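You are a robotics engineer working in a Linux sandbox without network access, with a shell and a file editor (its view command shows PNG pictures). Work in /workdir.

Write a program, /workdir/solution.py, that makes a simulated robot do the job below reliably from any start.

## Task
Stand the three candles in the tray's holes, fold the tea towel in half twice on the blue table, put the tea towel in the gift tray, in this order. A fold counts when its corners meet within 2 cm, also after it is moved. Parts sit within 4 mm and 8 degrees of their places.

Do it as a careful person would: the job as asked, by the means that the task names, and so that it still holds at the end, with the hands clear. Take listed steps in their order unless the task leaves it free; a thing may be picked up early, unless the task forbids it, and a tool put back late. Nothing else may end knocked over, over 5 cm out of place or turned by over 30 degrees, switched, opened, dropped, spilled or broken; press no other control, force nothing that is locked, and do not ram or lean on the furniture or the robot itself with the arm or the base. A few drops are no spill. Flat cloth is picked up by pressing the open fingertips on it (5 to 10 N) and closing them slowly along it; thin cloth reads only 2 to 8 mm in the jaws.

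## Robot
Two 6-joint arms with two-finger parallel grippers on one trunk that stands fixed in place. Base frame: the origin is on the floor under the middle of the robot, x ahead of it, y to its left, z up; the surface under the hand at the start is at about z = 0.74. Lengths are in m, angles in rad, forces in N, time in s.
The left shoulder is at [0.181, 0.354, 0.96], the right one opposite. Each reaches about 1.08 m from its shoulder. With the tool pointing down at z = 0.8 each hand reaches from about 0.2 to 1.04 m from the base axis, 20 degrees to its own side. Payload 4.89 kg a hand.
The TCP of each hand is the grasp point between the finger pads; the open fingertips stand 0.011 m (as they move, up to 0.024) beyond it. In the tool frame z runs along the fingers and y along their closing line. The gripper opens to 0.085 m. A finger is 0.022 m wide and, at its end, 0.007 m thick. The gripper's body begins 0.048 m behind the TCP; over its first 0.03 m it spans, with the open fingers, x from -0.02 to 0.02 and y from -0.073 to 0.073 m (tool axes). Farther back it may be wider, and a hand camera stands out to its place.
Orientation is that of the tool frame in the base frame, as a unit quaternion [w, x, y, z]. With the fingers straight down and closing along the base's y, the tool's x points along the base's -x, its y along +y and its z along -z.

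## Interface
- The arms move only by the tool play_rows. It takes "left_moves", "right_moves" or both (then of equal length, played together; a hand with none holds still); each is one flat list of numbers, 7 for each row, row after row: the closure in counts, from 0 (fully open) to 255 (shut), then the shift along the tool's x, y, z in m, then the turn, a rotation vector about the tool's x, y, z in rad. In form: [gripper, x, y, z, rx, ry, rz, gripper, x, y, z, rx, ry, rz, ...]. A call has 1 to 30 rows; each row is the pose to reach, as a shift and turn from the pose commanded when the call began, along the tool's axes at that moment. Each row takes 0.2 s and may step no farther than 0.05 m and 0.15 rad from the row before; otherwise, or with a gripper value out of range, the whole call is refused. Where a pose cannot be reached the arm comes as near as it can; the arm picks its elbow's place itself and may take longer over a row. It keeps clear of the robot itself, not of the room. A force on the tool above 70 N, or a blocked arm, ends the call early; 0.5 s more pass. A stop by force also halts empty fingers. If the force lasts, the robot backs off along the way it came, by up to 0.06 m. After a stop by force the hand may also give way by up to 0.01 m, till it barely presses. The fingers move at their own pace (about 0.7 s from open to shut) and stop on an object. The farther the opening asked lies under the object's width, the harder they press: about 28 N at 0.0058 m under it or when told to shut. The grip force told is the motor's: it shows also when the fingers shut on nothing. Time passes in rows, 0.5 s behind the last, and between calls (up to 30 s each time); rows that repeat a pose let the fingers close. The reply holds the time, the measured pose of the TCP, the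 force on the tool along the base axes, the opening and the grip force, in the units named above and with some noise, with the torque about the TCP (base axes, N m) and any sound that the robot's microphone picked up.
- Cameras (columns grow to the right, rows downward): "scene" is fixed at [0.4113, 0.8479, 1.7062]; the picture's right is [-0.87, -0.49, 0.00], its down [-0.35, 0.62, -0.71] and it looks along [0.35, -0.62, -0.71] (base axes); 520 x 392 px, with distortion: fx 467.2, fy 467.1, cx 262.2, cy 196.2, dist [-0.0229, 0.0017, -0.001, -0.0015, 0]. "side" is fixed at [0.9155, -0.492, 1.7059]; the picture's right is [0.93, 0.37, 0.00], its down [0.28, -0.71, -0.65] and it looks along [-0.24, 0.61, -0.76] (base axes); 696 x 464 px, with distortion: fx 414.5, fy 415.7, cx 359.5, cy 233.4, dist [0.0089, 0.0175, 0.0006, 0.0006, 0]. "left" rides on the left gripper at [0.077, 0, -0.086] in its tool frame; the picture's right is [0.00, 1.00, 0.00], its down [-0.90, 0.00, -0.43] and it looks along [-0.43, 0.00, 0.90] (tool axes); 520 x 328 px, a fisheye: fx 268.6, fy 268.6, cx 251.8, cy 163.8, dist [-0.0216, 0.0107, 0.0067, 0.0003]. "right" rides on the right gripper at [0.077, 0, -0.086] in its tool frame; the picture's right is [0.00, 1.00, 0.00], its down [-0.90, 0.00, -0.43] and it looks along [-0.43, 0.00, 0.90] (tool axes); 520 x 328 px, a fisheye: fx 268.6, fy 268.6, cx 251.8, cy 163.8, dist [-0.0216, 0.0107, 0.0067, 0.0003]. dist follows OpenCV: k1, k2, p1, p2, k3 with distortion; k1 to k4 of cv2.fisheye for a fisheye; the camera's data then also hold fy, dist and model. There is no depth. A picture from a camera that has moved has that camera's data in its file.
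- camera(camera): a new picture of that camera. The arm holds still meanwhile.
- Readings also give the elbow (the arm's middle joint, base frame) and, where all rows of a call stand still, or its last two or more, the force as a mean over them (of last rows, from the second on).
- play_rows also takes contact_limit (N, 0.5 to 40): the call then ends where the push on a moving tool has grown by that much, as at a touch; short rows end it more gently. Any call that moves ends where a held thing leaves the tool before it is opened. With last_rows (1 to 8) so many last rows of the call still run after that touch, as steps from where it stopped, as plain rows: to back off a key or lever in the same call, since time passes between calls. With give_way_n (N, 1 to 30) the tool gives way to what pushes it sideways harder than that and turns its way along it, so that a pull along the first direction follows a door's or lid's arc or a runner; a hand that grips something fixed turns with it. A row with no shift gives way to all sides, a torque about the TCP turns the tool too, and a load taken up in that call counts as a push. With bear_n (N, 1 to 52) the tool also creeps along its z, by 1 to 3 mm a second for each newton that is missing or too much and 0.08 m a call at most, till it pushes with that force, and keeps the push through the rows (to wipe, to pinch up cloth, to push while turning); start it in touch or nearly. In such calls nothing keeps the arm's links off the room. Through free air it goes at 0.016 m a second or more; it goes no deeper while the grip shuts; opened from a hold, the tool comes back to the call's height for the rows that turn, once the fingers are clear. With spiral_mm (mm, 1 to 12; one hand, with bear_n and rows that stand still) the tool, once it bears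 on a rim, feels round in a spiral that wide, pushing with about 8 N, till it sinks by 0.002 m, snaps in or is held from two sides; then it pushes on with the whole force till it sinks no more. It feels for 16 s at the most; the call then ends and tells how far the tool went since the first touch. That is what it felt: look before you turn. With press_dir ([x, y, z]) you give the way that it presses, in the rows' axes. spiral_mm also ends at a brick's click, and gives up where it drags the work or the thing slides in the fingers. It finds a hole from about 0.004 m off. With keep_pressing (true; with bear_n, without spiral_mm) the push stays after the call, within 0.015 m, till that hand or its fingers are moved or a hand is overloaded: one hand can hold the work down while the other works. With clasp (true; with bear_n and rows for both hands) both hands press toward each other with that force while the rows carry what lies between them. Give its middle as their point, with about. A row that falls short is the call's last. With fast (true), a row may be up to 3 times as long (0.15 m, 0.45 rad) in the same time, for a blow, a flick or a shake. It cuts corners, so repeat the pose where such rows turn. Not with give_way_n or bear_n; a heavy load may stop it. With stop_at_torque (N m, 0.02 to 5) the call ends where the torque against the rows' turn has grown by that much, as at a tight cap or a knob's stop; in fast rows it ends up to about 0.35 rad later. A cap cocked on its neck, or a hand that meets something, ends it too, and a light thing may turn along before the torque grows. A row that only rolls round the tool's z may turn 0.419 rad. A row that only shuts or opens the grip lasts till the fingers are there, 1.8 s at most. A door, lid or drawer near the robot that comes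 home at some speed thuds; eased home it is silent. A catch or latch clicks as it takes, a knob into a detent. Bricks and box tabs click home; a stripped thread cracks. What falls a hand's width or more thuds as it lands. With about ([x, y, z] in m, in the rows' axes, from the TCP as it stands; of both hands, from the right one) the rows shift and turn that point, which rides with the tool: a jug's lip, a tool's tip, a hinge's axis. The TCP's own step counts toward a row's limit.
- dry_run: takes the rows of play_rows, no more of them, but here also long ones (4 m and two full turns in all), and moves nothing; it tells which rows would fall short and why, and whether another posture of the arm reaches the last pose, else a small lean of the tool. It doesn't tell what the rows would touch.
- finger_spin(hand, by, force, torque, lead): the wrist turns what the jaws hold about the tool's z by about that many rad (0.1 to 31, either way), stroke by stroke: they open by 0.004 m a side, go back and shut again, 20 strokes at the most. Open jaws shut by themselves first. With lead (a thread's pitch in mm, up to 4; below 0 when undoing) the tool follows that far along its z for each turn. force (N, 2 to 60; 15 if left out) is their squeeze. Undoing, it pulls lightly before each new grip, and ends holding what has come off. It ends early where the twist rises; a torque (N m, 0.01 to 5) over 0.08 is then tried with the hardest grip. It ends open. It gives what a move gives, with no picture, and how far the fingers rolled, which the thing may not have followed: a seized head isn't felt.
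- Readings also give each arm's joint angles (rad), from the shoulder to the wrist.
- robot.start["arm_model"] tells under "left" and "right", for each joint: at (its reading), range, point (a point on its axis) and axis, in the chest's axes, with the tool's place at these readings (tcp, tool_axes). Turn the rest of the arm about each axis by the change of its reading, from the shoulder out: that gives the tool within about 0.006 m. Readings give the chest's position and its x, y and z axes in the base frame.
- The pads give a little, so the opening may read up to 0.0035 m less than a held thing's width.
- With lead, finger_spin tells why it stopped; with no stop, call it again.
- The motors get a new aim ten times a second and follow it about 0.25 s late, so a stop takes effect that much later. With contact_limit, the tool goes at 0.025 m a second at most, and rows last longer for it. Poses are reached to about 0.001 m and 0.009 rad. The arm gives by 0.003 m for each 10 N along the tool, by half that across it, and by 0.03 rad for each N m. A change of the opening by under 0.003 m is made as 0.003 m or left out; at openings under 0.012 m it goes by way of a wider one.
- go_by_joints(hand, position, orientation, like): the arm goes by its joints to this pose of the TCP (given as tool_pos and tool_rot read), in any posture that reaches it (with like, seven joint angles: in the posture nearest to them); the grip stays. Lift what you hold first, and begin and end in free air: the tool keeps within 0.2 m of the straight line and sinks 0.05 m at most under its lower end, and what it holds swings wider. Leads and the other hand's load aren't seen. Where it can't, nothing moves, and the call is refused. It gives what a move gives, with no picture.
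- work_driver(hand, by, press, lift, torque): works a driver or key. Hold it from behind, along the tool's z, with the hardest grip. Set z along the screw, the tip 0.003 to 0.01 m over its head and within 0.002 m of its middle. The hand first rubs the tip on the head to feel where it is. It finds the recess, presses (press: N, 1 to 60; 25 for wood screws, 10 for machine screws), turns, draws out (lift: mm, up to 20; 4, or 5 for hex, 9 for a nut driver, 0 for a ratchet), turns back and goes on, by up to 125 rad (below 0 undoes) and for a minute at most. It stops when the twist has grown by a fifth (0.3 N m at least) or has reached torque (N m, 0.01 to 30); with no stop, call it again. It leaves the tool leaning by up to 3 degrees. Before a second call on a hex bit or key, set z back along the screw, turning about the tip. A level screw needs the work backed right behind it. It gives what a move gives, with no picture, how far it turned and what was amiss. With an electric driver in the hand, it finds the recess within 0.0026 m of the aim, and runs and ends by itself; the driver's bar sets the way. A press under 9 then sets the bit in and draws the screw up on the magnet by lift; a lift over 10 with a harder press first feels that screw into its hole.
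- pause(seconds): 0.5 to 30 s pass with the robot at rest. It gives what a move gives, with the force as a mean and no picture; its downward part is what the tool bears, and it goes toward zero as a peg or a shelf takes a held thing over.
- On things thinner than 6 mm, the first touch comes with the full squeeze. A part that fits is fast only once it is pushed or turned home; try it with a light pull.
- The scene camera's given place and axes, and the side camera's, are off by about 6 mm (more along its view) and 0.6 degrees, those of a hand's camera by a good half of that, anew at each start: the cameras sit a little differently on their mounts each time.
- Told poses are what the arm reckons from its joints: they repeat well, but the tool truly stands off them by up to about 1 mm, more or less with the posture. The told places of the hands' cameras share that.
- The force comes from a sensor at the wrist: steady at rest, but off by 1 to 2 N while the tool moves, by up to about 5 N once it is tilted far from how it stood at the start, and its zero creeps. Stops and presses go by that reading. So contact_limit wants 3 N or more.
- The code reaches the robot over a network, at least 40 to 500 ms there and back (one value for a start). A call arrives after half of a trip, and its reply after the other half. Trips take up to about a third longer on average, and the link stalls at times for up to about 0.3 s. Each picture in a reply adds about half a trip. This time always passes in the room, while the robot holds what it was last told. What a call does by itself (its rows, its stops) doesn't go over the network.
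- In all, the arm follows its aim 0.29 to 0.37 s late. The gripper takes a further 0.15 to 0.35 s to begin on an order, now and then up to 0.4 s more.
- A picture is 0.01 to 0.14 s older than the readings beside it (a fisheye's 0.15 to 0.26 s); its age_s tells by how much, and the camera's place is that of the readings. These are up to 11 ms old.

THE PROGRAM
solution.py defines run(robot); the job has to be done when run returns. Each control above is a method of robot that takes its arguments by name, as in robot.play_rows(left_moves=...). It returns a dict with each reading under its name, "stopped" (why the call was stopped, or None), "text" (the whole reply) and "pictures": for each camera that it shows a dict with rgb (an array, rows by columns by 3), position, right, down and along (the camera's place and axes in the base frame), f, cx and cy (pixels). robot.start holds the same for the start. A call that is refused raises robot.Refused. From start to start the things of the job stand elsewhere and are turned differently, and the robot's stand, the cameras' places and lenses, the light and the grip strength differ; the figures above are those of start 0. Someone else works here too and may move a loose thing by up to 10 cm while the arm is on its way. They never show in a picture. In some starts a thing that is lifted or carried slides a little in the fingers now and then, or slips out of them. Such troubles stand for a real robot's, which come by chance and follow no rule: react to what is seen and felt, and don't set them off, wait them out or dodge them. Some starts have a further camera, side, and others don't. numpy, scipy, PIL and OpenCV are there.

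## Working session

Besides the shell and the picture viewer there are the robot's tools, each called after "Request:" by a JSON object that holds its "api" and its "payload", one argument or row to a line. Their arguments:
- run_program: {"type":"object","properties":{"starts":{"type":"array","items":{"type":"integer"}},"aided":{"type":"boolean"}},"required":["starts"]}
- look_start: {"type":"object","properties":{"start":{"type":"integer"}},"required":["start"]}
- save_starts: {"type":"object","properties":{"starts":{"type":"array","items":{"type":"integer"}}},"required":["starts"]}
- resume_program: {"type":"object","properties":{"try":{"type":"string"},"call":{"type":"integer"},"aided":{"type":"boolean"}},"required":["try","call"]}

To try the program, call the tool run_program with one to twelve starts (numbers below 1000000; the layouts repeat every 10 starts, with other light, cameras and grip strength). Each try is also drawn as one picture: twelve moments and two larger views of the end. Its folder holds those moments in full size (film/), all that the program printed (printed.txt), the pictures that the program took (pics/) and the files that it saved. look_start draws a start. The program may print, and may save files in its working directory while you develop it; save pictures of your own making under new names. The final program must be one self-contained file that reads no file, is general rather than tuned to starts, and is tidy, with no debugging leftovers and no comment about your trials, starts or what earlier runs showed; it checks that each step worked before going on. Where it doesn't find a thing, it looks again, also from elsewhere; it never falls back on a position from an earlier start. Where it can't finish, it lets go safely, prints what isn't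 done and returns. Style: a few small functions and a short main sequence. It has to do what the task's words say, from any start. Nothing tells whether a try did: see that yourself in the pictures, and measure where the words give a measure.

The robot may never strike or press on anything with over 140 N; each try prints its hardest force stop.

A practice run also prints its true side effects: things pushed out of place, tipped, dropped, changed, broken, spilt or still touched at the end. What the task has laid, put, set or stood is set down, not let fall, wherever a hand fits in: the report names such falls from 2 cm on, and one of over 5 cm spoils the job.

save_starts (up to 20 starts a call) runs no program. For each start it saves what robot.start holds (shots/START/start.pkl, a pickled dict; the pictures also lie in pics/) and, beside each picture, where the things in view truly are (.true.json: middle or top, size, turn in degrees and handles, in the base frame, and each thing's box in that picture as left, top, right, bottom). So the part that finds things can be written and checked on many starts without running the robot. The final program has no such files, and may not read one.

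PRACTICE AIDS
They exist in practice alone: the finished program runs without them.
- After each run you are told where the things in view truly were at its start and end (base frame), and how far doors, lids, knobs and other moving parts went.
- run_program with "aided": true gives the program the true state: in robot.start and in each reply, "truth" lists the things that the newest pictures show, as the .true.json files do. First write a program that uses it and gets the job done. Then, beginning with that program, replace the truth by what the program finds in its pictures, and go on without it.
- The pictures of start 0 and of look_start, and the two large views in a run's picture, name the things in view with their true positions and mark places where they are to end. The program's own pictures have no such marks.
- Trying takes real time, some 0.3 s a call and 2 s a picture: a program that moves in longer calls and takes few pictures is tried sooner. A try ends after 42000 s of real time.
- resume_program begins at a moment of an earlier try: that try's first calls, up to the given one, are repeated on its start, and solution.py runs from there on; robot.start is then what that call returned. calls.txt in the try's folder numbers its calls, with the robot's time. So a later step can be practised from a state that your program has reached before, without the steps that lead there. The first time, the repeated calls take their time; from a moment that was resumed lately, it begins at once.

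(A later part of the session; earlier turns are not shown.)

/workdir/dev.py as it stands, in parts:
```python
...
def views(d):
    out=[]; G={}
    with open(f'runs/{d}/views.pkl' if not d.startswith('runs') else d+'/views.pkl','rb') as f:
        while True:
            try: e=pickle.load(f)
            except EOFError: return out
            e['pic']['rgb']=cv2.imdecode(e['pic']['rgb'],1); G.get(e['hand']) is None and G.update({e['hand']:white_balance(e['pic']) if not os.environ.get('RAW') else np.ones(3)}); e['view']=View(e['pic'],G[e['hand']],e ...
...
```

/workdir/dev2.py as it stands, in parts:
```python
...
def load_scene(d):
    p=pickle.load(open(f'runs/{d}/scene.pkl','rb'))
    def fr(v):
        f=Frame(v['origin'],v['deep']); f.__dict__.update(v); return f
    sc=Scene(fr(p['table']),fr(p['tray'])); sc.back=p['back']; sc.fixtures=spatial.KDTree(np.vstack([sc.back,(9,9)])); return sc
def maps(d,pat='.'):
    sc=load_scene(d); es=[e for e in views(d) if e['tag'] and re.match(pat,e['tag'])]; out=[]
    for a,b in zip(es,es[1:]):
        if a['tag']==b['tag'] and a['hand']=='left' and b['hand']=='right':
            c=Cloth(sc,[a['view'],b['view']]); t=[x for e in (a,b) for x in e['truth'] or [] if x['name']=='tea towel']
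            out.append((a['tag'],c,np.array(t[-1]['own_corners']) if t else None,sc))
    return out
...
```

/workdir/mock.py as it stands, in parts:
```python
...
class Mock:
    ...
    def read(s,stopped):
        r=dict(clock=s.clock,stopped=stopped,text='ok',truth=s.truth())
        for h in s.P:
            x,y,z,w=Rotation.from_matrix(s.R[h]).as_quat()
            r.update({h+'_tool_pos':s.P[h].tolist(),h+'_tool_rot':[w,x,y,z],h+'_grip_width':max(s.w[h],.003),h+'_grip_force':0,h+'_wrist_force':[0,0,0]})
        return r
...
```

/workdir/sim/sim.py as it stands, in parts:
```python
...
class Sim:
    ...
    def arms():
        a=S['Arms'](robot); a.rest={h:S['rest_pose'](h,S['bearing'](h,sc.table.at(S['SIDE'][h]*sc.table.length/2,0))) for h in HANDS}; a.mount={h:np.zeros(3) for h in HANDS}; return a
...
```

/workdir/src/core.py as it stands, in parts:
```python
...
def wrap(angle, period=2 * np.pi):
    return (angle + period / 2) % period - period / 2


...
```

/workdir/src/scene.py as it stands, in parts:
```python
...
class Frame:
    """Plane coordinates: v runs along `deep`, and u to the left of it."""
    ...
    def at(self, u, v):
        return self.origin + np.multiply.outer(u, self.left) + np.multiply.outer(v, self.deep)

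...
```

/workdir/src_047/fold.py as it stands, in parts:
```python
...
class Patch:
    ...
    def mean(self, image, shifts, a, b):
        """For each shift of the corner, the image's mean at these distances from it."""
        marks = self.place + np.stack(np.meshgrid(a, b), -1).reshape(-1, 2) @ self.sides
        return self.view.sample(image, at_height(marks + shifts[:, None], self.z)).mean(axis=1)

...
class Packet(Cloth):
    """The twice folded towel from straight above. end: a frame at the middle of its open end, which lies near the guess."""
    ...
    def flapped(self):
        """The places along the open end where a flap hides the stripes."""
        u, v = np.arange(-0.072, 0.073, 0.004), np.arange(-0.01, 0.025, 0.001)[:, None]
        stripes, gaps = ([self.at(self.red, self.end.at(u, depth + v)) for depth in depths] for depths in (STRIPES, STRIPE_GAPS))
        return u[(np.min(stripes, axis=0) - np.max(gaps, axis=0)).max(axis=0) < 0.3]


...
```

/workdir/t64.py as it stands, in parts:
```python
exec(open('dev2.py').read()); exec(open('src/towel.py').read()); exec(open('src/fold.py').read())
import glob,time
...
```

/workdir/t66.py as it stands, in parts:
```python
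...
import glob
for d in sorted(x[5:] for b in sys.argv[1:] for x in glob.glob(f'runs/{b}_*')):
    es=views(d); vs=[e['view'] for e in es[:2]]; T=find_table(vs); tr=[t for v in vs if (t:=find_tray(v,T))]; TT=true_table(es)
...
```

View /workdir/pics/m.png

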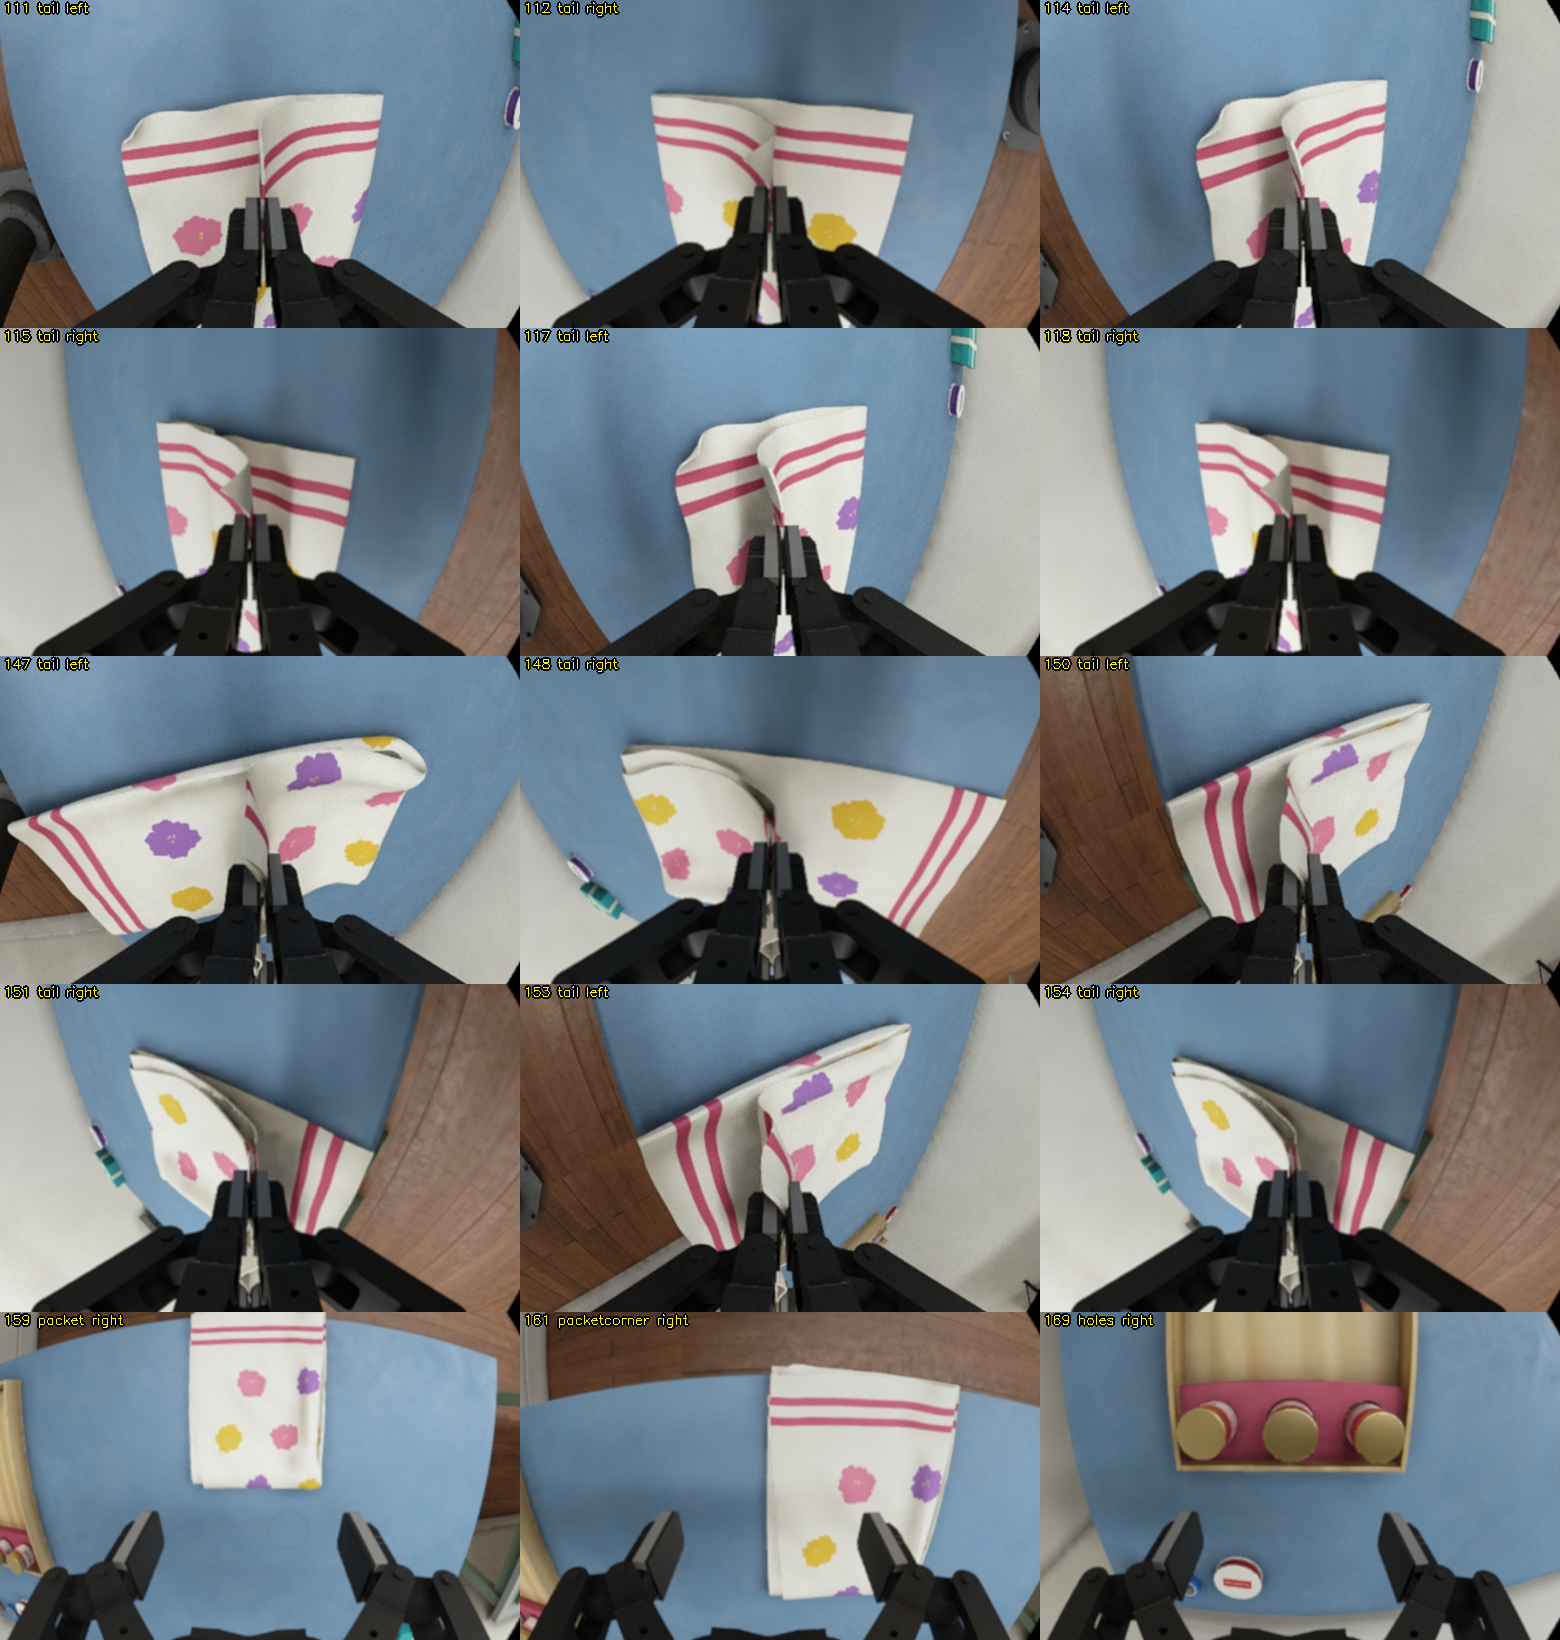

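```bash
cd /workdir && cat > t68.py <<'EOF'
exec(open('dev2.py').read()); exec(open('src/towel.py').read()); exec(open('src/fold.py').read())
import glob
class A:
    tag=''
    def log(self,*a): pass
def report(*a): pass
def look_down(arms,scene,place,distance): return arms.view
for d in sorted(x[5:] for b in sys.argv[1:] for x in glob.glob(f'runs/{b}_*')):
    if not os.path.exists(f'runs/{d}/scene.pkl'): continue
    sc=load_scene(d); last=0
    for e in views(d):
        if e['tag']!='tray' : continue
        first=e['call']-last>10; last=e['call']
        if not first: continue
        t=[x for x in e['truth'] or [] if x['name']=='tea towel']; arms=A(); arms.view=e['view']
        try: p=Packet(arms,sc,Frame(sc.tray.at(0,-0.06),-sc.tray.deep))
        except Amiss: print(d,'amiss'); continue
        uv=p.end.uv(np.array(t[0]['own_corners'])); side=np.sign(np.median(uv[:,0])); f=side*p.flapped()
        print(d,'cols towards corners',np.round(1000*np.array([f.min(),f.mean(),f.max()])).astype(int) if len(f) else '-',len(f),'CORNERFLAP' if uv[:,1].max()>0.05 else '','end',np.round(1000*sc.tray.uv(p.end.origin)),'%.2f'%wrap(p.end.yaw-sc.tray.yaw-np.pi))
EOF
python3 t68.py 039 048; for k in 181 191 201; do grep -E "PACKET|== slid|nipped.*N r" runs/039_start$k/log.txt | grep -v "N l" | cut -c1-150; done; grep -hE "nipped [0-9]+N r" runs/048_*/log.txt | grep -oE "w=[0-9.]+" | tr '\n' ' '
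```

```text
039_start180 cols towards corners [-32 -10  12] 12  end [ -2. -59.] -0.15
039_start181 cols towards corners [-40  -1  72] 19 CORNERFLAP end [  6. -64.] 0.26
039_start182 cols towards corners [-32 -12   8] 11  end [ -4. -61.] -0.15
039_start184 cols towards corners - 0  end [  5. -64.] 0.02
039_start184 cols towards corners - 0  end [  4. -61.] -0.06
039_start185 cols towards corners [-28  -8  12] 11  end [ -1. -61.] -0.06
039_start186 cols towards corners [-28  -6  16] 12  end [  4. -63.] 0.13
039_start186 cols towards corners [-16   4  24] 11  end [  4. -60.] 0.13
039_start187 cols towards corners - 0  end [  3. -56.] 0.06
039_start187 cols towards corners [-12  12  36] 13  end [  6. -63.] 0.13
039_start188 cols towards corners [-32 -12   8] 11  end [ -0. -60.] -0.09
039_start189 cols towards corners [-28 -10   8] 10  end [  2. -66.] -0.09
039_start189 cols towards corners [-24  -6  12] 10  end [ -1. -58.] -0.09
039_start191 cols towards corners [24 32 40] 5 CORNERFLAP end [  4. -58.] 0.11
039_start201 cols towards corners [-20   0  20] 11  end [  5. -57.] 0.09
048_start210 cols towards corners [-20   6  32] 14  end [  3. -58.] -0.02
048_start210 cols towards corners - 0  end [  4. -61.] -0.04
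048_start211 amiss
048_start212 cols towards corners [20 30 40] 6 CORNERFLAP end [  1. -59.] 0.02
048_start213 cols towards corners [-36 -12  12] 13  end [  4. -60.] -0.06
048_start215 cols towards corners [ 8 21 40] 7 CORNERFLAP end [  0. -59.] 0.06
048_start215 cols towards corners [-36 -14   8] 12  end [  3. -58.] 0.04
048_start216 cols towards corners - 0  end [  5. -55.] 0.00
048_start217 cols towards corners [-24  -4  16] 11  end [  4. -61.] 0.04
048_start219 cols towards corners [56 58 60] 2  end [  3. -60.] 0.04
048_start220 cols towards corners - 0  end [  5. -58.] 0.00
048_start227 cols towards corners - 0  end [  4. -58.] 0.06
#236 [5335s clk 635.5] PACKET box 256 x 185 fill 0.979 middle [  3. 121.]
#242 [5432s clk 648.7] == slid: [[-68, -33, -12], [-93, -4, 7], [-91, -1, 8], [-90, -23, 0]] open 0.27 top 0.761 pairs [3, 20, 23, 27, 43, 44]
#247 [5541s clk 669.3] nipped 11N r:[ 0.586 -0.211  0.764  0.784  0.005 -0.899] w=0.0048 F=[ 4.2 -0.4  1.3]
#255 [5743s clk 690.7] PACKET box 266 x 186 fill 0.905 middle [  -6. -184.]
#153 [2357s clk 324.5] PACKET box 258 x 190 fill 0.952 middle [  0. 127.]
#159 [2460s clk 336.1] == slid: [[-83, -18, 5], [-90, -3, 0], [-85, -24, -7], [-86, -19, 4]] open 0.26 top 0.769 pairs [3, 12, 14, 17, 17, 22]
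#164 [2559s clk 351.9] nipped 21N r:[ 0.585 -0.212  0.764  0.78  -0.001 -0.901] w=0.0045 F=[ 0.5 -1.4 -0.8]
#172 [2875s clk 372.3] PACKET box 258 x 189 fill 0.943 middle [  -9. -186.]
#216 [4606s clk 522.1] PACKET box 256 x 186 fill 0.961 middle [ -2. 122.]
#222 [4682s clk 534.0] == slid: [[-85, -16, 2], [-85, -22, -1], [-91, -14, -1], [-80, -6, 4]] open 0.27 top 0.763 pairs [7, 7, 10, 11, 14, 18]
#227 [4765s clk 550.0] nipped 31N r:[ 0.594 -0.203  0.766  0.787 -0.003 -0.904] w=0.0043 F=[ 2.5 -2.2  5.1]
#235 [5015s clk 570.6] PACKET box 255 x 185 fill 0.935 middle [  -2. -187.]
w=0.0044 w=0.0044 w=0.0124 w=0.0040 w=0.0057 w=0.0044 w=0.0044 w=0.0044 w=0.0043 w=0.0040 w=0.0045 w=0.0043 
```

```bash
cd /workdir; ls; wc -l src/*.py; cat build.sh; cat devhead.py
```

```text
brief.py
build.sh
dev.py
dev2.py
devhead.py
exp.py
exp_013.py
exp_017.py
exp_030.py
exp_base.py
exp_m.py
exp_probe.py
exp_r1.py
exp_r10.py
exp_r11.py
exp_r12.py
exp_r13.py
exp_r14.py
exp_r15.py
exp_r16.py
exp_r17.py
exp_r18.py
exp_r19.py
exp_r2.py
exp_r3.py
exp_r4.py
exp_r5.py
exp_r6.py
exp_r7.py
exp_r8.py
exp_r9.py
fold2.py
kin_check.py
lg.sh
mkscenes.py
mock.py
mock2.py
mock3.py
mock4.py
mock5.py
mock6.py
mock7.py
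mont.py
old
pics
rig.py
runs
scenes.py
shots
sim
solution.py
src
src_011
src_013
src_017
src_024
src_029
src_030
src_034
src_035
src_036
src_039
src_047
st.py
stages.py
start0
t1.py
t10.py
t11.py
t12.py
t13.py
t14.py
t15.py
t16.py
t17.py
t18.py
t19.py
t2.py
t20.py
t21.py
t22.py
t23.py
t24.py
t25.py
t26.py
t27.py
t28.py
t29.py
t3.py
t30.py
t31.py
t32.py
t33.py
t34.py
t35.py
t36.py
t37.py
t38.py
t39.py
t4.py
t40.py
t41.py
t42.py
t43.py
t44.py
t45.py
t46.py
t47.py
t48.py
t5.py
t50.py
t51.py
t52.py
t53.py
t54.py
t55.py
t56.py
t57.py
t58.py
t59.py
t6.py
t60.py
t61.py
t62.py
t63.py
t64.py
t65.py
t66.py
t67.py
t68.py
t7.py
t8.py
t9.py
  335 src/candles.py
  247 src/core.py
  422 src/fold.py
   87 src/main.py
  183 src/scene.py
  299 src/towel.py
  152 src/towelsee.py
  122 src/view.py
 1847 total
#!/bin/bash
cd /workdir; cat src/core.py src/view.py src/scene.py src/candles.py src/towelsee.py src/towel.py src/fold.py "$@" > solution.py; python3 -c "import runpy; runpy.run_path('solution.py')"


def report(arms, tag, frame=None):
    if not arms.truth:
        return arms.log(f"== {tag}")
    if not arms.thing("tea towel"):
        arms.truth = arms.robot.camera(camera="scene").get("truth") or arms.truth
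        arms.calls += 1
    if not arms.thing("tea towel"):
        return arms.log(f"== {tag}: unseen")
    t = arms.thing("tea towel")[0]
    c = np.array(t["own_corners"])
    arms.true = c.copy()
    apart = np.linalg.norm(c[:, None] - c, axis=-1)
    if frame is not None:
        c[:, :2] = frame.uv(c); c[:, 2] -= CLOTH_Z
    arms.log(f"== {tag}: {np.round(c * 1000).astype(int).tolist()} open {t['lies_open']} top {t['top_z']} pairs {np.sort(np.round(1000 * apart[np.triu_indices(4, 1)]).astype(int)).tolist()}")


def side_look(arms, tag, frame=None):
    if arms.truth:
        arms.truth = arms.robot.camera(camera="scene").get("truth") or arms.truth
        arms.calls += 1
        report(arms, tag, frame)


def snap(arms, tag, frame=None, hand="right"):
    if arms.truth:
        arms.tag = tag
        arms.look(hand)
        report(arms, tag, frame)
```

```bash
cd /workdir; cat src/core.py src/view.py src/main.py
```

```text
import time, pickle, sys, traceback
import contextlib
import itertools
import re

import cv2
import numpy as np
from scipy import ndimage, optimize, spatial
from scipy.spatial.transform import Rotation
np.set_printoptions(precision=4, suppress=True)

HANDS = ("left", "right")
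OTHER = {"left": "right", "right": "left"}
SIDE = {"left": 1, "right": -1}
TABLE_Z = 0.74
TABLE_TINT = np.array([0.79, 1, 1.165])  # red, green and blue of its top in white light
JAW_SPAN = 0.085
CAMERA_MOUNT = np.array([0.077, 0.0, -0.086])
WRIST_OFFSET = 0.134  # from the plane in which the arm bends, towards the other arm


def unit(v):
    return np.asarray(v, float) / np.linalg.norm(v)


def wrap(angle, period=2 * np.pi):
    return (angle + period / 2) % period - period / 2


def heading(v):
    return np.arctan2(v[1], v[0])


def towards(angle):
    return np.array([np.cos(angle), np.sin(angle)])


def across(v):
    return np.array([-v[1], v[0]])


def pose_at(place, yaw, tilt=0.0, roll=0.0):
    """The fingers close at right angles to the direction yaw; they lean towards it by tilt and to its left by roll."""
    return np.array([*place, yaw, tilt, roll])


def axes(pose):
    return Rotation.from_euler("ZXY", [pose[3], pose[5], np.pi - pose[4]]).as_matrix()


def arm_base(hand):
    return np.array([0.06, 0.42 * SIDE[hand], 0.96])


def bearing(hand, xy):
    return heading(np.asarray(xy)[:2] - arm_base(hand)[:2])


def distance_to(hand, xy):
    return np.linalg.norm(np.asarray(xy)[..., :2] - arm_base(hand)[:2], axis=-1)


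def near_bearing(hand, xy, yaw, period=2 * np.pi):
    """The same direction (or line, with a period of pi) as yaw, with the wrist turned least."""
    return bearing(hand, xy) + wrap(yaw - bearing(hand, xy), period)


def swing(hand, xy):
    """The direction in which the arm stretches when its wrist is above xy."""
    x, y = np.moveaxis(xy[..., :2] - arm_base(hand)[:2], -1, 0)
    return np.arctan2(y, x) + SIDE[hand] * np.arcsin(np.minimum(WRIST_OFFSET / np.hypot(x, y), 1))


def spare_reach(hand, pose):
    """How far the arm is from being stretched out or doubled up; negative where it can't take the pose."""
    tool = axes(pose)
    wrist = pose[:3] - 0.242 * tool[:, 2]
    normal = np.append(across(towards(swing(hand, wrist))), 0)
    link = np.cross(tool[:, 2], normal)
    roll = np.arctan2(normal @ tool[:, 0], normal @ tool[:, 1])
    if abs(roll) > 2.95 or np.linalg.norm(link) < 0.3:
        return -1.0
    forearm_end = wrist - 0.1 * unit(link) - arm_base(hand)
    stretch = np.sqrt(max(forearm_end @ forearm_end - WRIST_OFFSET ** 2, 0))
    return min(0.817 - stretch, stretch - 0.19, distance_to(hand, wrist) - 0.25)


def arm_gap(places):
    """How far the arms keep apart, seen from above, with the hands at these places; negative where they cross."""
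    gaps = []
    for hand in HANDS:
        x, y = np.moveaxis(places[OTHER[hand]][..., :2] - places[hand][..., :2], -1, 0)
        cos, sin = towards(swing(hand, places[hand]))
        gaps.append(np.where(x * cos + y * sin > 0, np.hypot(x, y), SIDE[hand] * (x * sin - y * cos)))
    return np.minimum(*gaps)


def within_reach(hand, pose, spare=0.008):
    """This pose, drawn in towards the shoulder as far as the arm's reach needs."""
    inwards = np.r_[-towards(bearing(hand, pose)), 0, 0, 0, 0]
    nearer = (pose + shift * inwards for shift in np.arange(0, 0.3, 0.004))
    return next((near for near in nearer if spare_reach(hand, near) > spare), pose)


def rest_pose(hand, direction=0.0):
    """Out of the other arm's way: in this direction from the hand's own shoulder, or straight ahead of it."""
    direction = SIDE[hand] * max(SIDE[hand] * direction, 0.1)
    return pose_at((*(arm_base(hand)[:2] + 0.5 * towards(direction)), TABLE_Z + 0.3), direction)


class Amiss(Exception):
    """A step didn't work out; what is to be done next has to be seen anew."""


def in_rows(paths, speed):
    """Cuts the hands' paths, which have equally many poses, into steps that a row can take."""
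    steps = np.abs(np.diff(list(paths.values()), axis=1))
    turns = np.hypot(steps[..., 3] + steps[..., 4], steps[..., 5])
    cost = np.maximum(np.linalg.norm(steps[..., :3], axis=2) / (0.2 * speed), turns / 0.147)
    counts = np.maximum(np.ceil(cost.max(axis=0) - 1e-6), 1).astype(int)
    return {hand: np.vstack([path[0], *(np.linspace(a, b, n + 1)[1:] for a, b, n in zip(path, path[1:], counts))])
            for hand, path in paths.items()}


class Arms:
    """Moves the hands along straight lines and keeps the newest readings."""

    def __init__(self, robot):
        self.robot, self.readings = robot, robot.start
        self.aim = {hand: self.pose(hand) for hand in HANDS}
        self.jaws = {hand: (0.0 if self.readings[hand + "_grip_force"] > 8 else min(self.width(hand), JAW_SPAN)) for hand in HANDS}
        self.commanded = {hand: self.frame(hand) for hand in HANDS}
        self.t0 = time.time()
        self.truth = robot.start.get("truth")
        self.calls = 0
        self.tag, self.true = "", np.zeros((4, 3))
        self.rest = {hand: rest_pose(hand) for hand in HANDS}
        self.mount, self.gains = {}, {}

    def frame(self, hand):
        w, x, y, z = self.readings[hand + "_tool_rot"]
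        return np.array(self.readings[hand + "_tool_pos"]), Rotation.from_quat([x, y, z, w]).as_matrix()

    def pose(self, hand):
        place, tool = self.frame(hand)
        yaw, roll, pitch = Rotation.from_matrix(tool).as_euler("ZXY")
        return pose_at(place, near_bearing(hand, place, yaw), wrap(np.pi - pitch), roll)

    def width(self, hand):
        return self.readings[hand + "_grip_width"]

    def force(self, hand):
        return np.array(self.readings.get(hand + "_mean force", self.readings[hand + "_wrist_force"]))

    def play(self, rows, **options):
        """rows: for each hand a list of (pose, opening). Returns why the call stopped, if it did."""
        moves = {}
        for hand, steps in rows.items():
            place, tool = self.commanded[hand]
            moves[hand + "_moves"] = [
                float(number) for pose, opening in steps
                for number in (round(255 * (1 - opening / JAW_SPAN)), *(tool.T @ (pose[:3] - place)),
                               *Rotation.from_matrix(tool.T @ axes(pose)).as_rotvec())]
        try:
            self.readings = self.robot.play_rows(**moves, **options)
        except self.robot.Refused as refusal:
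            self.log(f"REFUSED {refusal}")  # dev
            raise Amiss from refusal
        self.calls += 1
        for hand, steps in rows.items():
            self.aim[hand], self.jaws[hand] = steps[-1]
            self.commanded[hand] = self.aim[hand][:3], axes(self.aim[hand])
            place, tool = self.frame(hand)
            off = np.linalg.norm(place - self.aim[hand][:3])
            if off > 0.0012 or np.abs(tool - self.commanded[hand][1]).max() > 0.008:
                self.aim[hand], self.commanded[hand] = self.pose(hand), (place, tool)
            if not options and (off > 0.012 or self.readings["stopped"]):  # dev
                self.log(f"SHORT {off:.3f} " + self.text()[:400], hand)  # dev
        return self.readings["stopped"]

    def move(self, paths, speed=0.24, jaws=None, cloth=False, **options):
        """Takes each hand through its poses, all in step; jaws: openings to take on the way.
        With cloth, it goes on where the robot stops for a lost load: one layer reads like none."""
        legs = max(map(len, paths.values()))
        paths = in_rows({hand: [self.aim[hand], *path] + [path[-1]] * (legs - len(path)) for hand, path in paths.items()}, speed)
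        paths = in_rows({hand: [path[0], *(within_reach(hand, pose, 0) for pose in path[1:])] for hand, path in paths.items()}, speed)
        opening = {**self.jaws, **(jaws or {})}
        rows = {hand: [(pose, opening[hand]) for pose in path[1:]] for hand, path in paths.items()}
        for first in range(0, max(map(len, rows.values())), 30):
            stopped = self.play({hand: steps[first:first + 30] for hand, steps in rows.items()}, **options)
            if stopped and cloth and "left the tool" in stopped:
                done = first + int(re.search(r"row (\d+)", self.readings["text"])[1])
                rest = {hand: [pose for pose, _ in steps[min(done, len(steps) - 1):]] for hand, steps in rows.items()}
                return self.move(rest, speed, jaws, cloth, **options)
            if stopped:
                return stopped
        return None

    def are_at(self, poses, tolerance):
        return all(np.linalg.norm(self.pose(hand)[:3] - pose[:3]) < tolerance for hand, pose in poses.items())

    def grip(self, openings, rows=1, **options):
        """Brings the jaws to these openings in so many rows."""
        return self.play({hand: [(self.aim[hand], w) for w in np.linspace(self.jaws[hand], opening, rows + 1)[1:]]
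                          for hand, opening in openings.items()}, **options)

    def look(self, hand):
        """A new view from this hand's camera; the first one also finds its colour cast and how it sits on its mount."""
        reply = self.robot.camera(camera=hand)
        picture, (place, tool) = reply["pictures"][hand], self.frame(hand)
        if hand not in self.gains:
            self.gains[hand] = white_balance(picture)
        if hand not in self.mount and self.width(hand) > 0.08:
            error, clarity = mount_error(View(picture, self.gains[hand]), place, tool, self.width(hand))
            if clarity > 0.5:
                self.mount[hand] = error
        view = View(picture, self.gains[hand], tool @ self.mount.get(hand, np.zeros(3)))
        view.hide_fingers(place, tool, self.width(hand))
        self.calls += 1  # dev
        self.truth = reply.get("truth") or self.truth  # dev
        ok, png = cv2.imencode(".png", picture["rgb"])  # dev
        with open("views.pkl", "ab") as f:  # dev
            pickle.dump(dict(call=self.calls, hand=hand, pic={**picture, "rgb": png}, shift=view.position - picture["position"], truth=reply.get("truth"), poses={h: self.pose(h) for h in HANDS}, widths={h: self.width(h) for h in HANDS}, tag=self.tag), f)  # dev
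        return view

    def text(self):
        return " | ".join(l for l in self.readings["text"].split("\n") if not l.startswith(("left", "right", "chest", "clock")))

    def thing(self, name):
        return [x for x in self.truth if x["name"] == name]

    def log(self, msg="", *hands):
        l = self.readings
        with open("log.txt", "a") as f:
            print(f"#{self.calls} [{time.time()-self.t0:.0f}s clk {l['clock']:.1f}] {msg}", *(f"{h[0]}:{np.round(self.pose(h),3)} w={l[h+'_grip_width']:.4f} F={np.round(self.force(h),1)}" for h in hands), file=f)


def view_pose(hand, target, distance, yaw=None, slant=0.2, offset=0.2):
    """The steepest reachable pose whose camera has the target in the clear part of its picture."""
    yaw = bearing(hand, target) if yaw is None else yaw
    for slant in np.arange(slant, 1.2, 0.05):
        pose = pose_at(target, yaw, slant - offset)
        sight = np.array([*(np.sin(slant) * towards(yaw)), -np.cos(slant)])
        pose[:3] = target - distance * sight - axes(pose) @ CAMERA_MOUNT
        if spare_reach(hand, pose) > 0.02:
            return pose
    return None


def white_balance(picture):
    """The gains that take a camera's colour cast out, from the bluest large thing in this picture if that can be the table."""
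    pixels = cv2.blur(np.float32(picture["rgb"]), (5, 5)).reshape(-1, 3) + 1
    pixels = pixels[pixels[:, 1] > 0.5 * np.median(pixels[:, 1])]
    cool = pixels[:, 2] / pixels[:, 0]
    colour = np.median(pixels[cool > 0.87 * np.percentile(cool, 95)], axis=0)
    gains = TABLE_TINT * colour[1] / colour
    return gains if np.abs(gains - 1).max() < 0.24 else np.ones(3)


class View:
    """A picture with its camera's geometry."""

    def __init__(self, picture, gains, shift=(0, 0, 0)):
        self.rgb = np.float32(gains * picture["rgb"])
        self.lens = picture
        self.axes = np.array([picture["right"], picture["down"], picture["along"]], float)
        self.position = np.array(picture["position"], float) + shift
        self.clear = np.ones(self.rgb.shape[:2], np.float32)

    def hide_fingers(self, place, tool, width):
        """Marks the pixels that the hand's own fingers cover, and those outside the lens's circle."""
        pad, tip = width / 2, 0.026 - 1.8 * width ** 2
        finger = np.array([[x * half, y, z] for x in (-1, 1) for half, y, z in (
            (0.013, pad - 0.002, tip), (0.013, pad + 0.01, tip), (0.02, pad + 0.04, tip - 0.035),
            (0.02, pad - 0.002, -0.045), (0.02, pad + 0.06, -0.06))])
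        for side in (1, -1):
            outline = cv2.convexHull(np.int32(self.pixels(place + finger * [1, side, 1] @ tool.T)))
            cv2.fillConvexPoly(self.clear, outline, 0)
        rows, columns = np.indices(self.clear.shape)
        self.clear[(np.hypot(columns - self.lens["cx"], rows - self.lens["cy"]) > 1.05 * self.lens["f"])
                   | (rows > 0.9 * len(rows))] = 0

    def pixels(self, points):
        """Where points of the base frame appear: (column, row)."""
        lens = self.lens
        x, y, z = np.moveaxis((np.asarray(points, float) - self.position) @ self.axes.T, -1, 0)
        off_axis = np.hypot(x, y) + 1e-12
        angle = np.arctan2(off_axis, z)
        k = list(lens.get("dist", [0] * 5))
        if lens.get("model") == "fisheye":
            offset = angle * np.polyval([k[3], k[2], k[1], k[0], 1], angle ** 2)
        else:
            offset = np.tan(np.minimum(angle, 1.2))
            offset = offset * np.polyval([k[4], k[1], k[0], 1], offset ** 2)
        return np.stack([lens["cx"] - 0.5 + lens["f"] * offset * x / off_axis,
                         lens["cy"] - 0.5 + lens.get("fy", lens["f"]) * offset * y / off_axis], -1)

    def sample(self, image, points, outside=0):
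        """The image's values at the places where these points appear."""
        spots = self.pixels(points).astype(np.float32)
        values = cv2.remap(image, spots.reshape(-1, spots.shape[-2], 2), None, cv2.INTER_LINEAR,
                           borderValue=(outside,) * 4)
        return values.reshape(spots.shape[:-1] + image.shape[2:])

    def excess(self, more, less):
        """By what share one colour channel exceeds another, at each pixel."""
        a, b = self.rgb[..., "rgb".index(more)], self.rgb[..., "rgb".index(less)]
        return (a - b) / (a + b + 8)

    def blue(self):
        """From 0 to 1: how much each pixel looks like the table top."""
        return np.clip(np.minimum(self.excess("b", "r") / 0.14, self.excess("g", "r") / 0.08), 0, 1)

    def pink(self):
        """From 0 to 1: how much each pixel looks like the tray's insert or the towel's stripes."""
        return np.clip(np.minimum(self.excess("r", "g") / 0.3, self.excess("b", "g") / 0.08 + 0.3), 0, 1)

    def amber(self):
        """From 0 to 1: how much each pixel looks like the candles' glass."""
        return np.clip(np.minimum((self.excess("r", "g") - 0.15) / 0.06, (self.excess("g", "b") - 0.01) / 0.08), 0, 1)


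def at_height(xy, z):
    xy = np.asarray(xy, float)
    return np.concatenate([xy, np.full(xy.shape[:-1] + (1,), z)], -1)


def best_shift(score, dimensions, span, steps=9):
    """The shift within +-span with the highest score (which takes many shifts at once), and that score."""
    grid = np.stack(np.meshgrid(*[np.linspace(-1, 1, steps)] * dimensions), -1).reshape(-1, dimensions)
    shift = np.zeros(dimensions)
    while span > 0.0002:
        scores = score(shift + span * grid)
        shift, span = shift + span * grid[scores.argmax()], span * 2.5 / (steps - 1)
    return shift, scores.max()


def mount_error(view, place, tool, width):
    """How far the hand's camera sits from its told place (tool axes), from the outline of the open fingers."""
    def outline(grow):
        side, tip, pad = 0.011 + grow, 0.011 + grow, width / 2 - grow
        corners = np.array([[-side, pad, -0.012], [-side, pad, tip], [side, pad, tip],
                            [side, pad + 0.007 + 2 * grow, tip], [side, pad + 0.007 + 2 * grow, 0.002]])
        finger = np.vstack([np.linspace(a, b, 14)[2:-2] for a, b in zip(corners, corners[1:])])
        return place + np.vstack([finger, finger * [1, -1, 1]]) @ tool.T

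    shade = np.log(cv2.GaussianBlur(view.rgb[..., 2], (0, 0), 0.8) + 40)

    def contrast(shifts):
        moved = (shifts @ tool.T)[:, None]
        step = view.sample(shade, outline(0.0006) - moved) - view.sample(shade, outline(-0.0006) - moved)
        return np.tanh(step / 0.4).mean(axis=1)

    return best_shift(contrast, 3, 0.01, 21)


def circle(radius, count=48):
    return radius * towards(np.linspace(0, 2 * np.pi, count, endpoint=False)).T


def fit_disc(view, around, guess, radius, z, span=0.012):
    """The middle of a level disc that shows as a gap in the image `around`, and how clear its rim is."""
    def contrast(shifts):
        middles = (guess + shifts)[:, None]
        outer, inner = (view.sample(around, at_height(middles + circle(radius + d), z)) for d in (0.002, -0.002))
        return (outer - inner).mean(axis=1)

    shift, clarity = best_shift(contrast, 2, span, 13)
    return guess + shift, clarity


NEAT = 0.017  # corners that show farther apart than this may be more than 2 cm apart
PATIENCE = 1500  # s: no new step is begun after this
ONE_ROUND = 450  # s: about what it takes to open the towel and fold it anew


def lay_out(arms, scene, anchor):
    """Lays out what the hands still hold after a step that went amiss. Returns where its held ends are."""
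    holding = [hand for hand in (anchor, OTHER[anchor]) if arms.jaws[hand] == 0]
    arms.log(f"LAY OUT {holding}")  # dev
    if len(holding) == 2 and np.linalg.norm(hand_gap(arms)) > 0.3:
        return spread(arms, scene, 0.325, HANDS)
    hand = holding[0]
    arms.grip({OTHER[hand]: 0.04})
    go(arms, {hand: within_reach(hand, raised(arms.aim[hand], max(arms.aim[hand][2], CLEAR_Z)))}, 0)
    return trail(arms, scene, hand)


def fold_and_pack(arms, scene, edge, brinks):
    """Folds the open towel twice and puts it in the tray. Returns how far apart its corners showed at the most."""
    def check(packet, side, floor):
        apart = corner_spread(arms, scene, packet, side, floor)
        if arms.truth and apart < 0.03:  # dev
            return apart  # dev
        if apart > NEAT and arms.readings["clock"] < PATIENCE - ONE_ROUND:
            raise Amiss
        return apart

    first, second, anchor = brinks
    strip = fold_lengthwise(arms, scene, edge, first, OTHER[anchor])
    packet = fold_across(arms, scene, strip, second, anchor)
    on_table = check(packet, SIDE[anchor], TABLE_Z)
    packet = put_in_tray(arms, scene, packet.end, second, anchor)
    return max(on_table, check(packet, -SIDE[anchor], TRAY_FLOOR))


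def pack_towel(arms, scene):
    """Spreads the towel, folds it twice and puts it in the tray; begins again where a check fails.
    Returns what is left undone, if anything."""
    first, _, anchor = brinks = long_brink(scene), *short_brink(scene)
    history, misses = [[]], 0
    while misses < 8 and (arms.readings["clock"] < PATIENCE or 0 in arms.jaws.values()):
        try:
            if 0 in arms.jaws.values():
                history.append(lay_out(arms, scene, anchor))
                continue
            arms.tag = f"s{len(history) - 1}"  # dev
            cloth = see_towel(arms, scene, misses)
            report(arms, arms.tag)  # dev
            arms.log(f"share {cloth.share:.2f} corners {[round(float(k.likeness), 2) for k in cloth.corners]} straight {[round(np.degrees(wrap(e.yaw - first.yaw))) for e in cloth.straight_edges()]}")  # dev
            if history[-1] and (edge := handy_edge(scene, cloth, first)):
                arms.log(f"!FOLD anchor {anchor}")  # dev
                apart = fold_and_pack(arms, scene, edge, brinks)
                arms.log(f"PACKED {1000 * apart:.0f}")  # dev
                if arms.truth:  # dev
                    raise Amiss  # dev
                return f"the tea towel is in the tray, but its corners were about {1000 * apart:.0f} mm apart" if apart > NEAT else None
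            history.append(open_out(arms, scene, cloth, history))
            misses = 0
        except Amiss:
            arms.log("AMISS " + " < ".join(f"{f.name}:{f.lineno}" for f in traceback.extract_tb(sys.exc_info()[2])[:0:-1]))  # dev
            history.append([])
            misses += 1
    return "the tea towel isn't folded twice and in the tray"


def do_job(arms):
    """Returns what is left undone, if anything."""
    scene = find_scene(arms)
    if scene is None:
        return "everything: the table and the tray weren't found"
    if not place_candles(arms, scene):
        return "the candles aren't all in their holes, so the tea towel wasn't begun"
    arms.log("CANDLES True")  # dev
    return pack_towel(arms, scene)


def run(robot):
    arms, undone = Arms(robot), "an arm couldn't move as it had to"
    global PATIENCE  # dev
    PATIENCE = 680 if arms.truth else PATIENCE  # dev
    with contextlib.suppress(Amiss):
        undone = do_job(arms)
        go(arms, {})
    arms.log(f"END {undone}")  # dev
    print(f"Not done: {undone}." if undone else "Done.")
```

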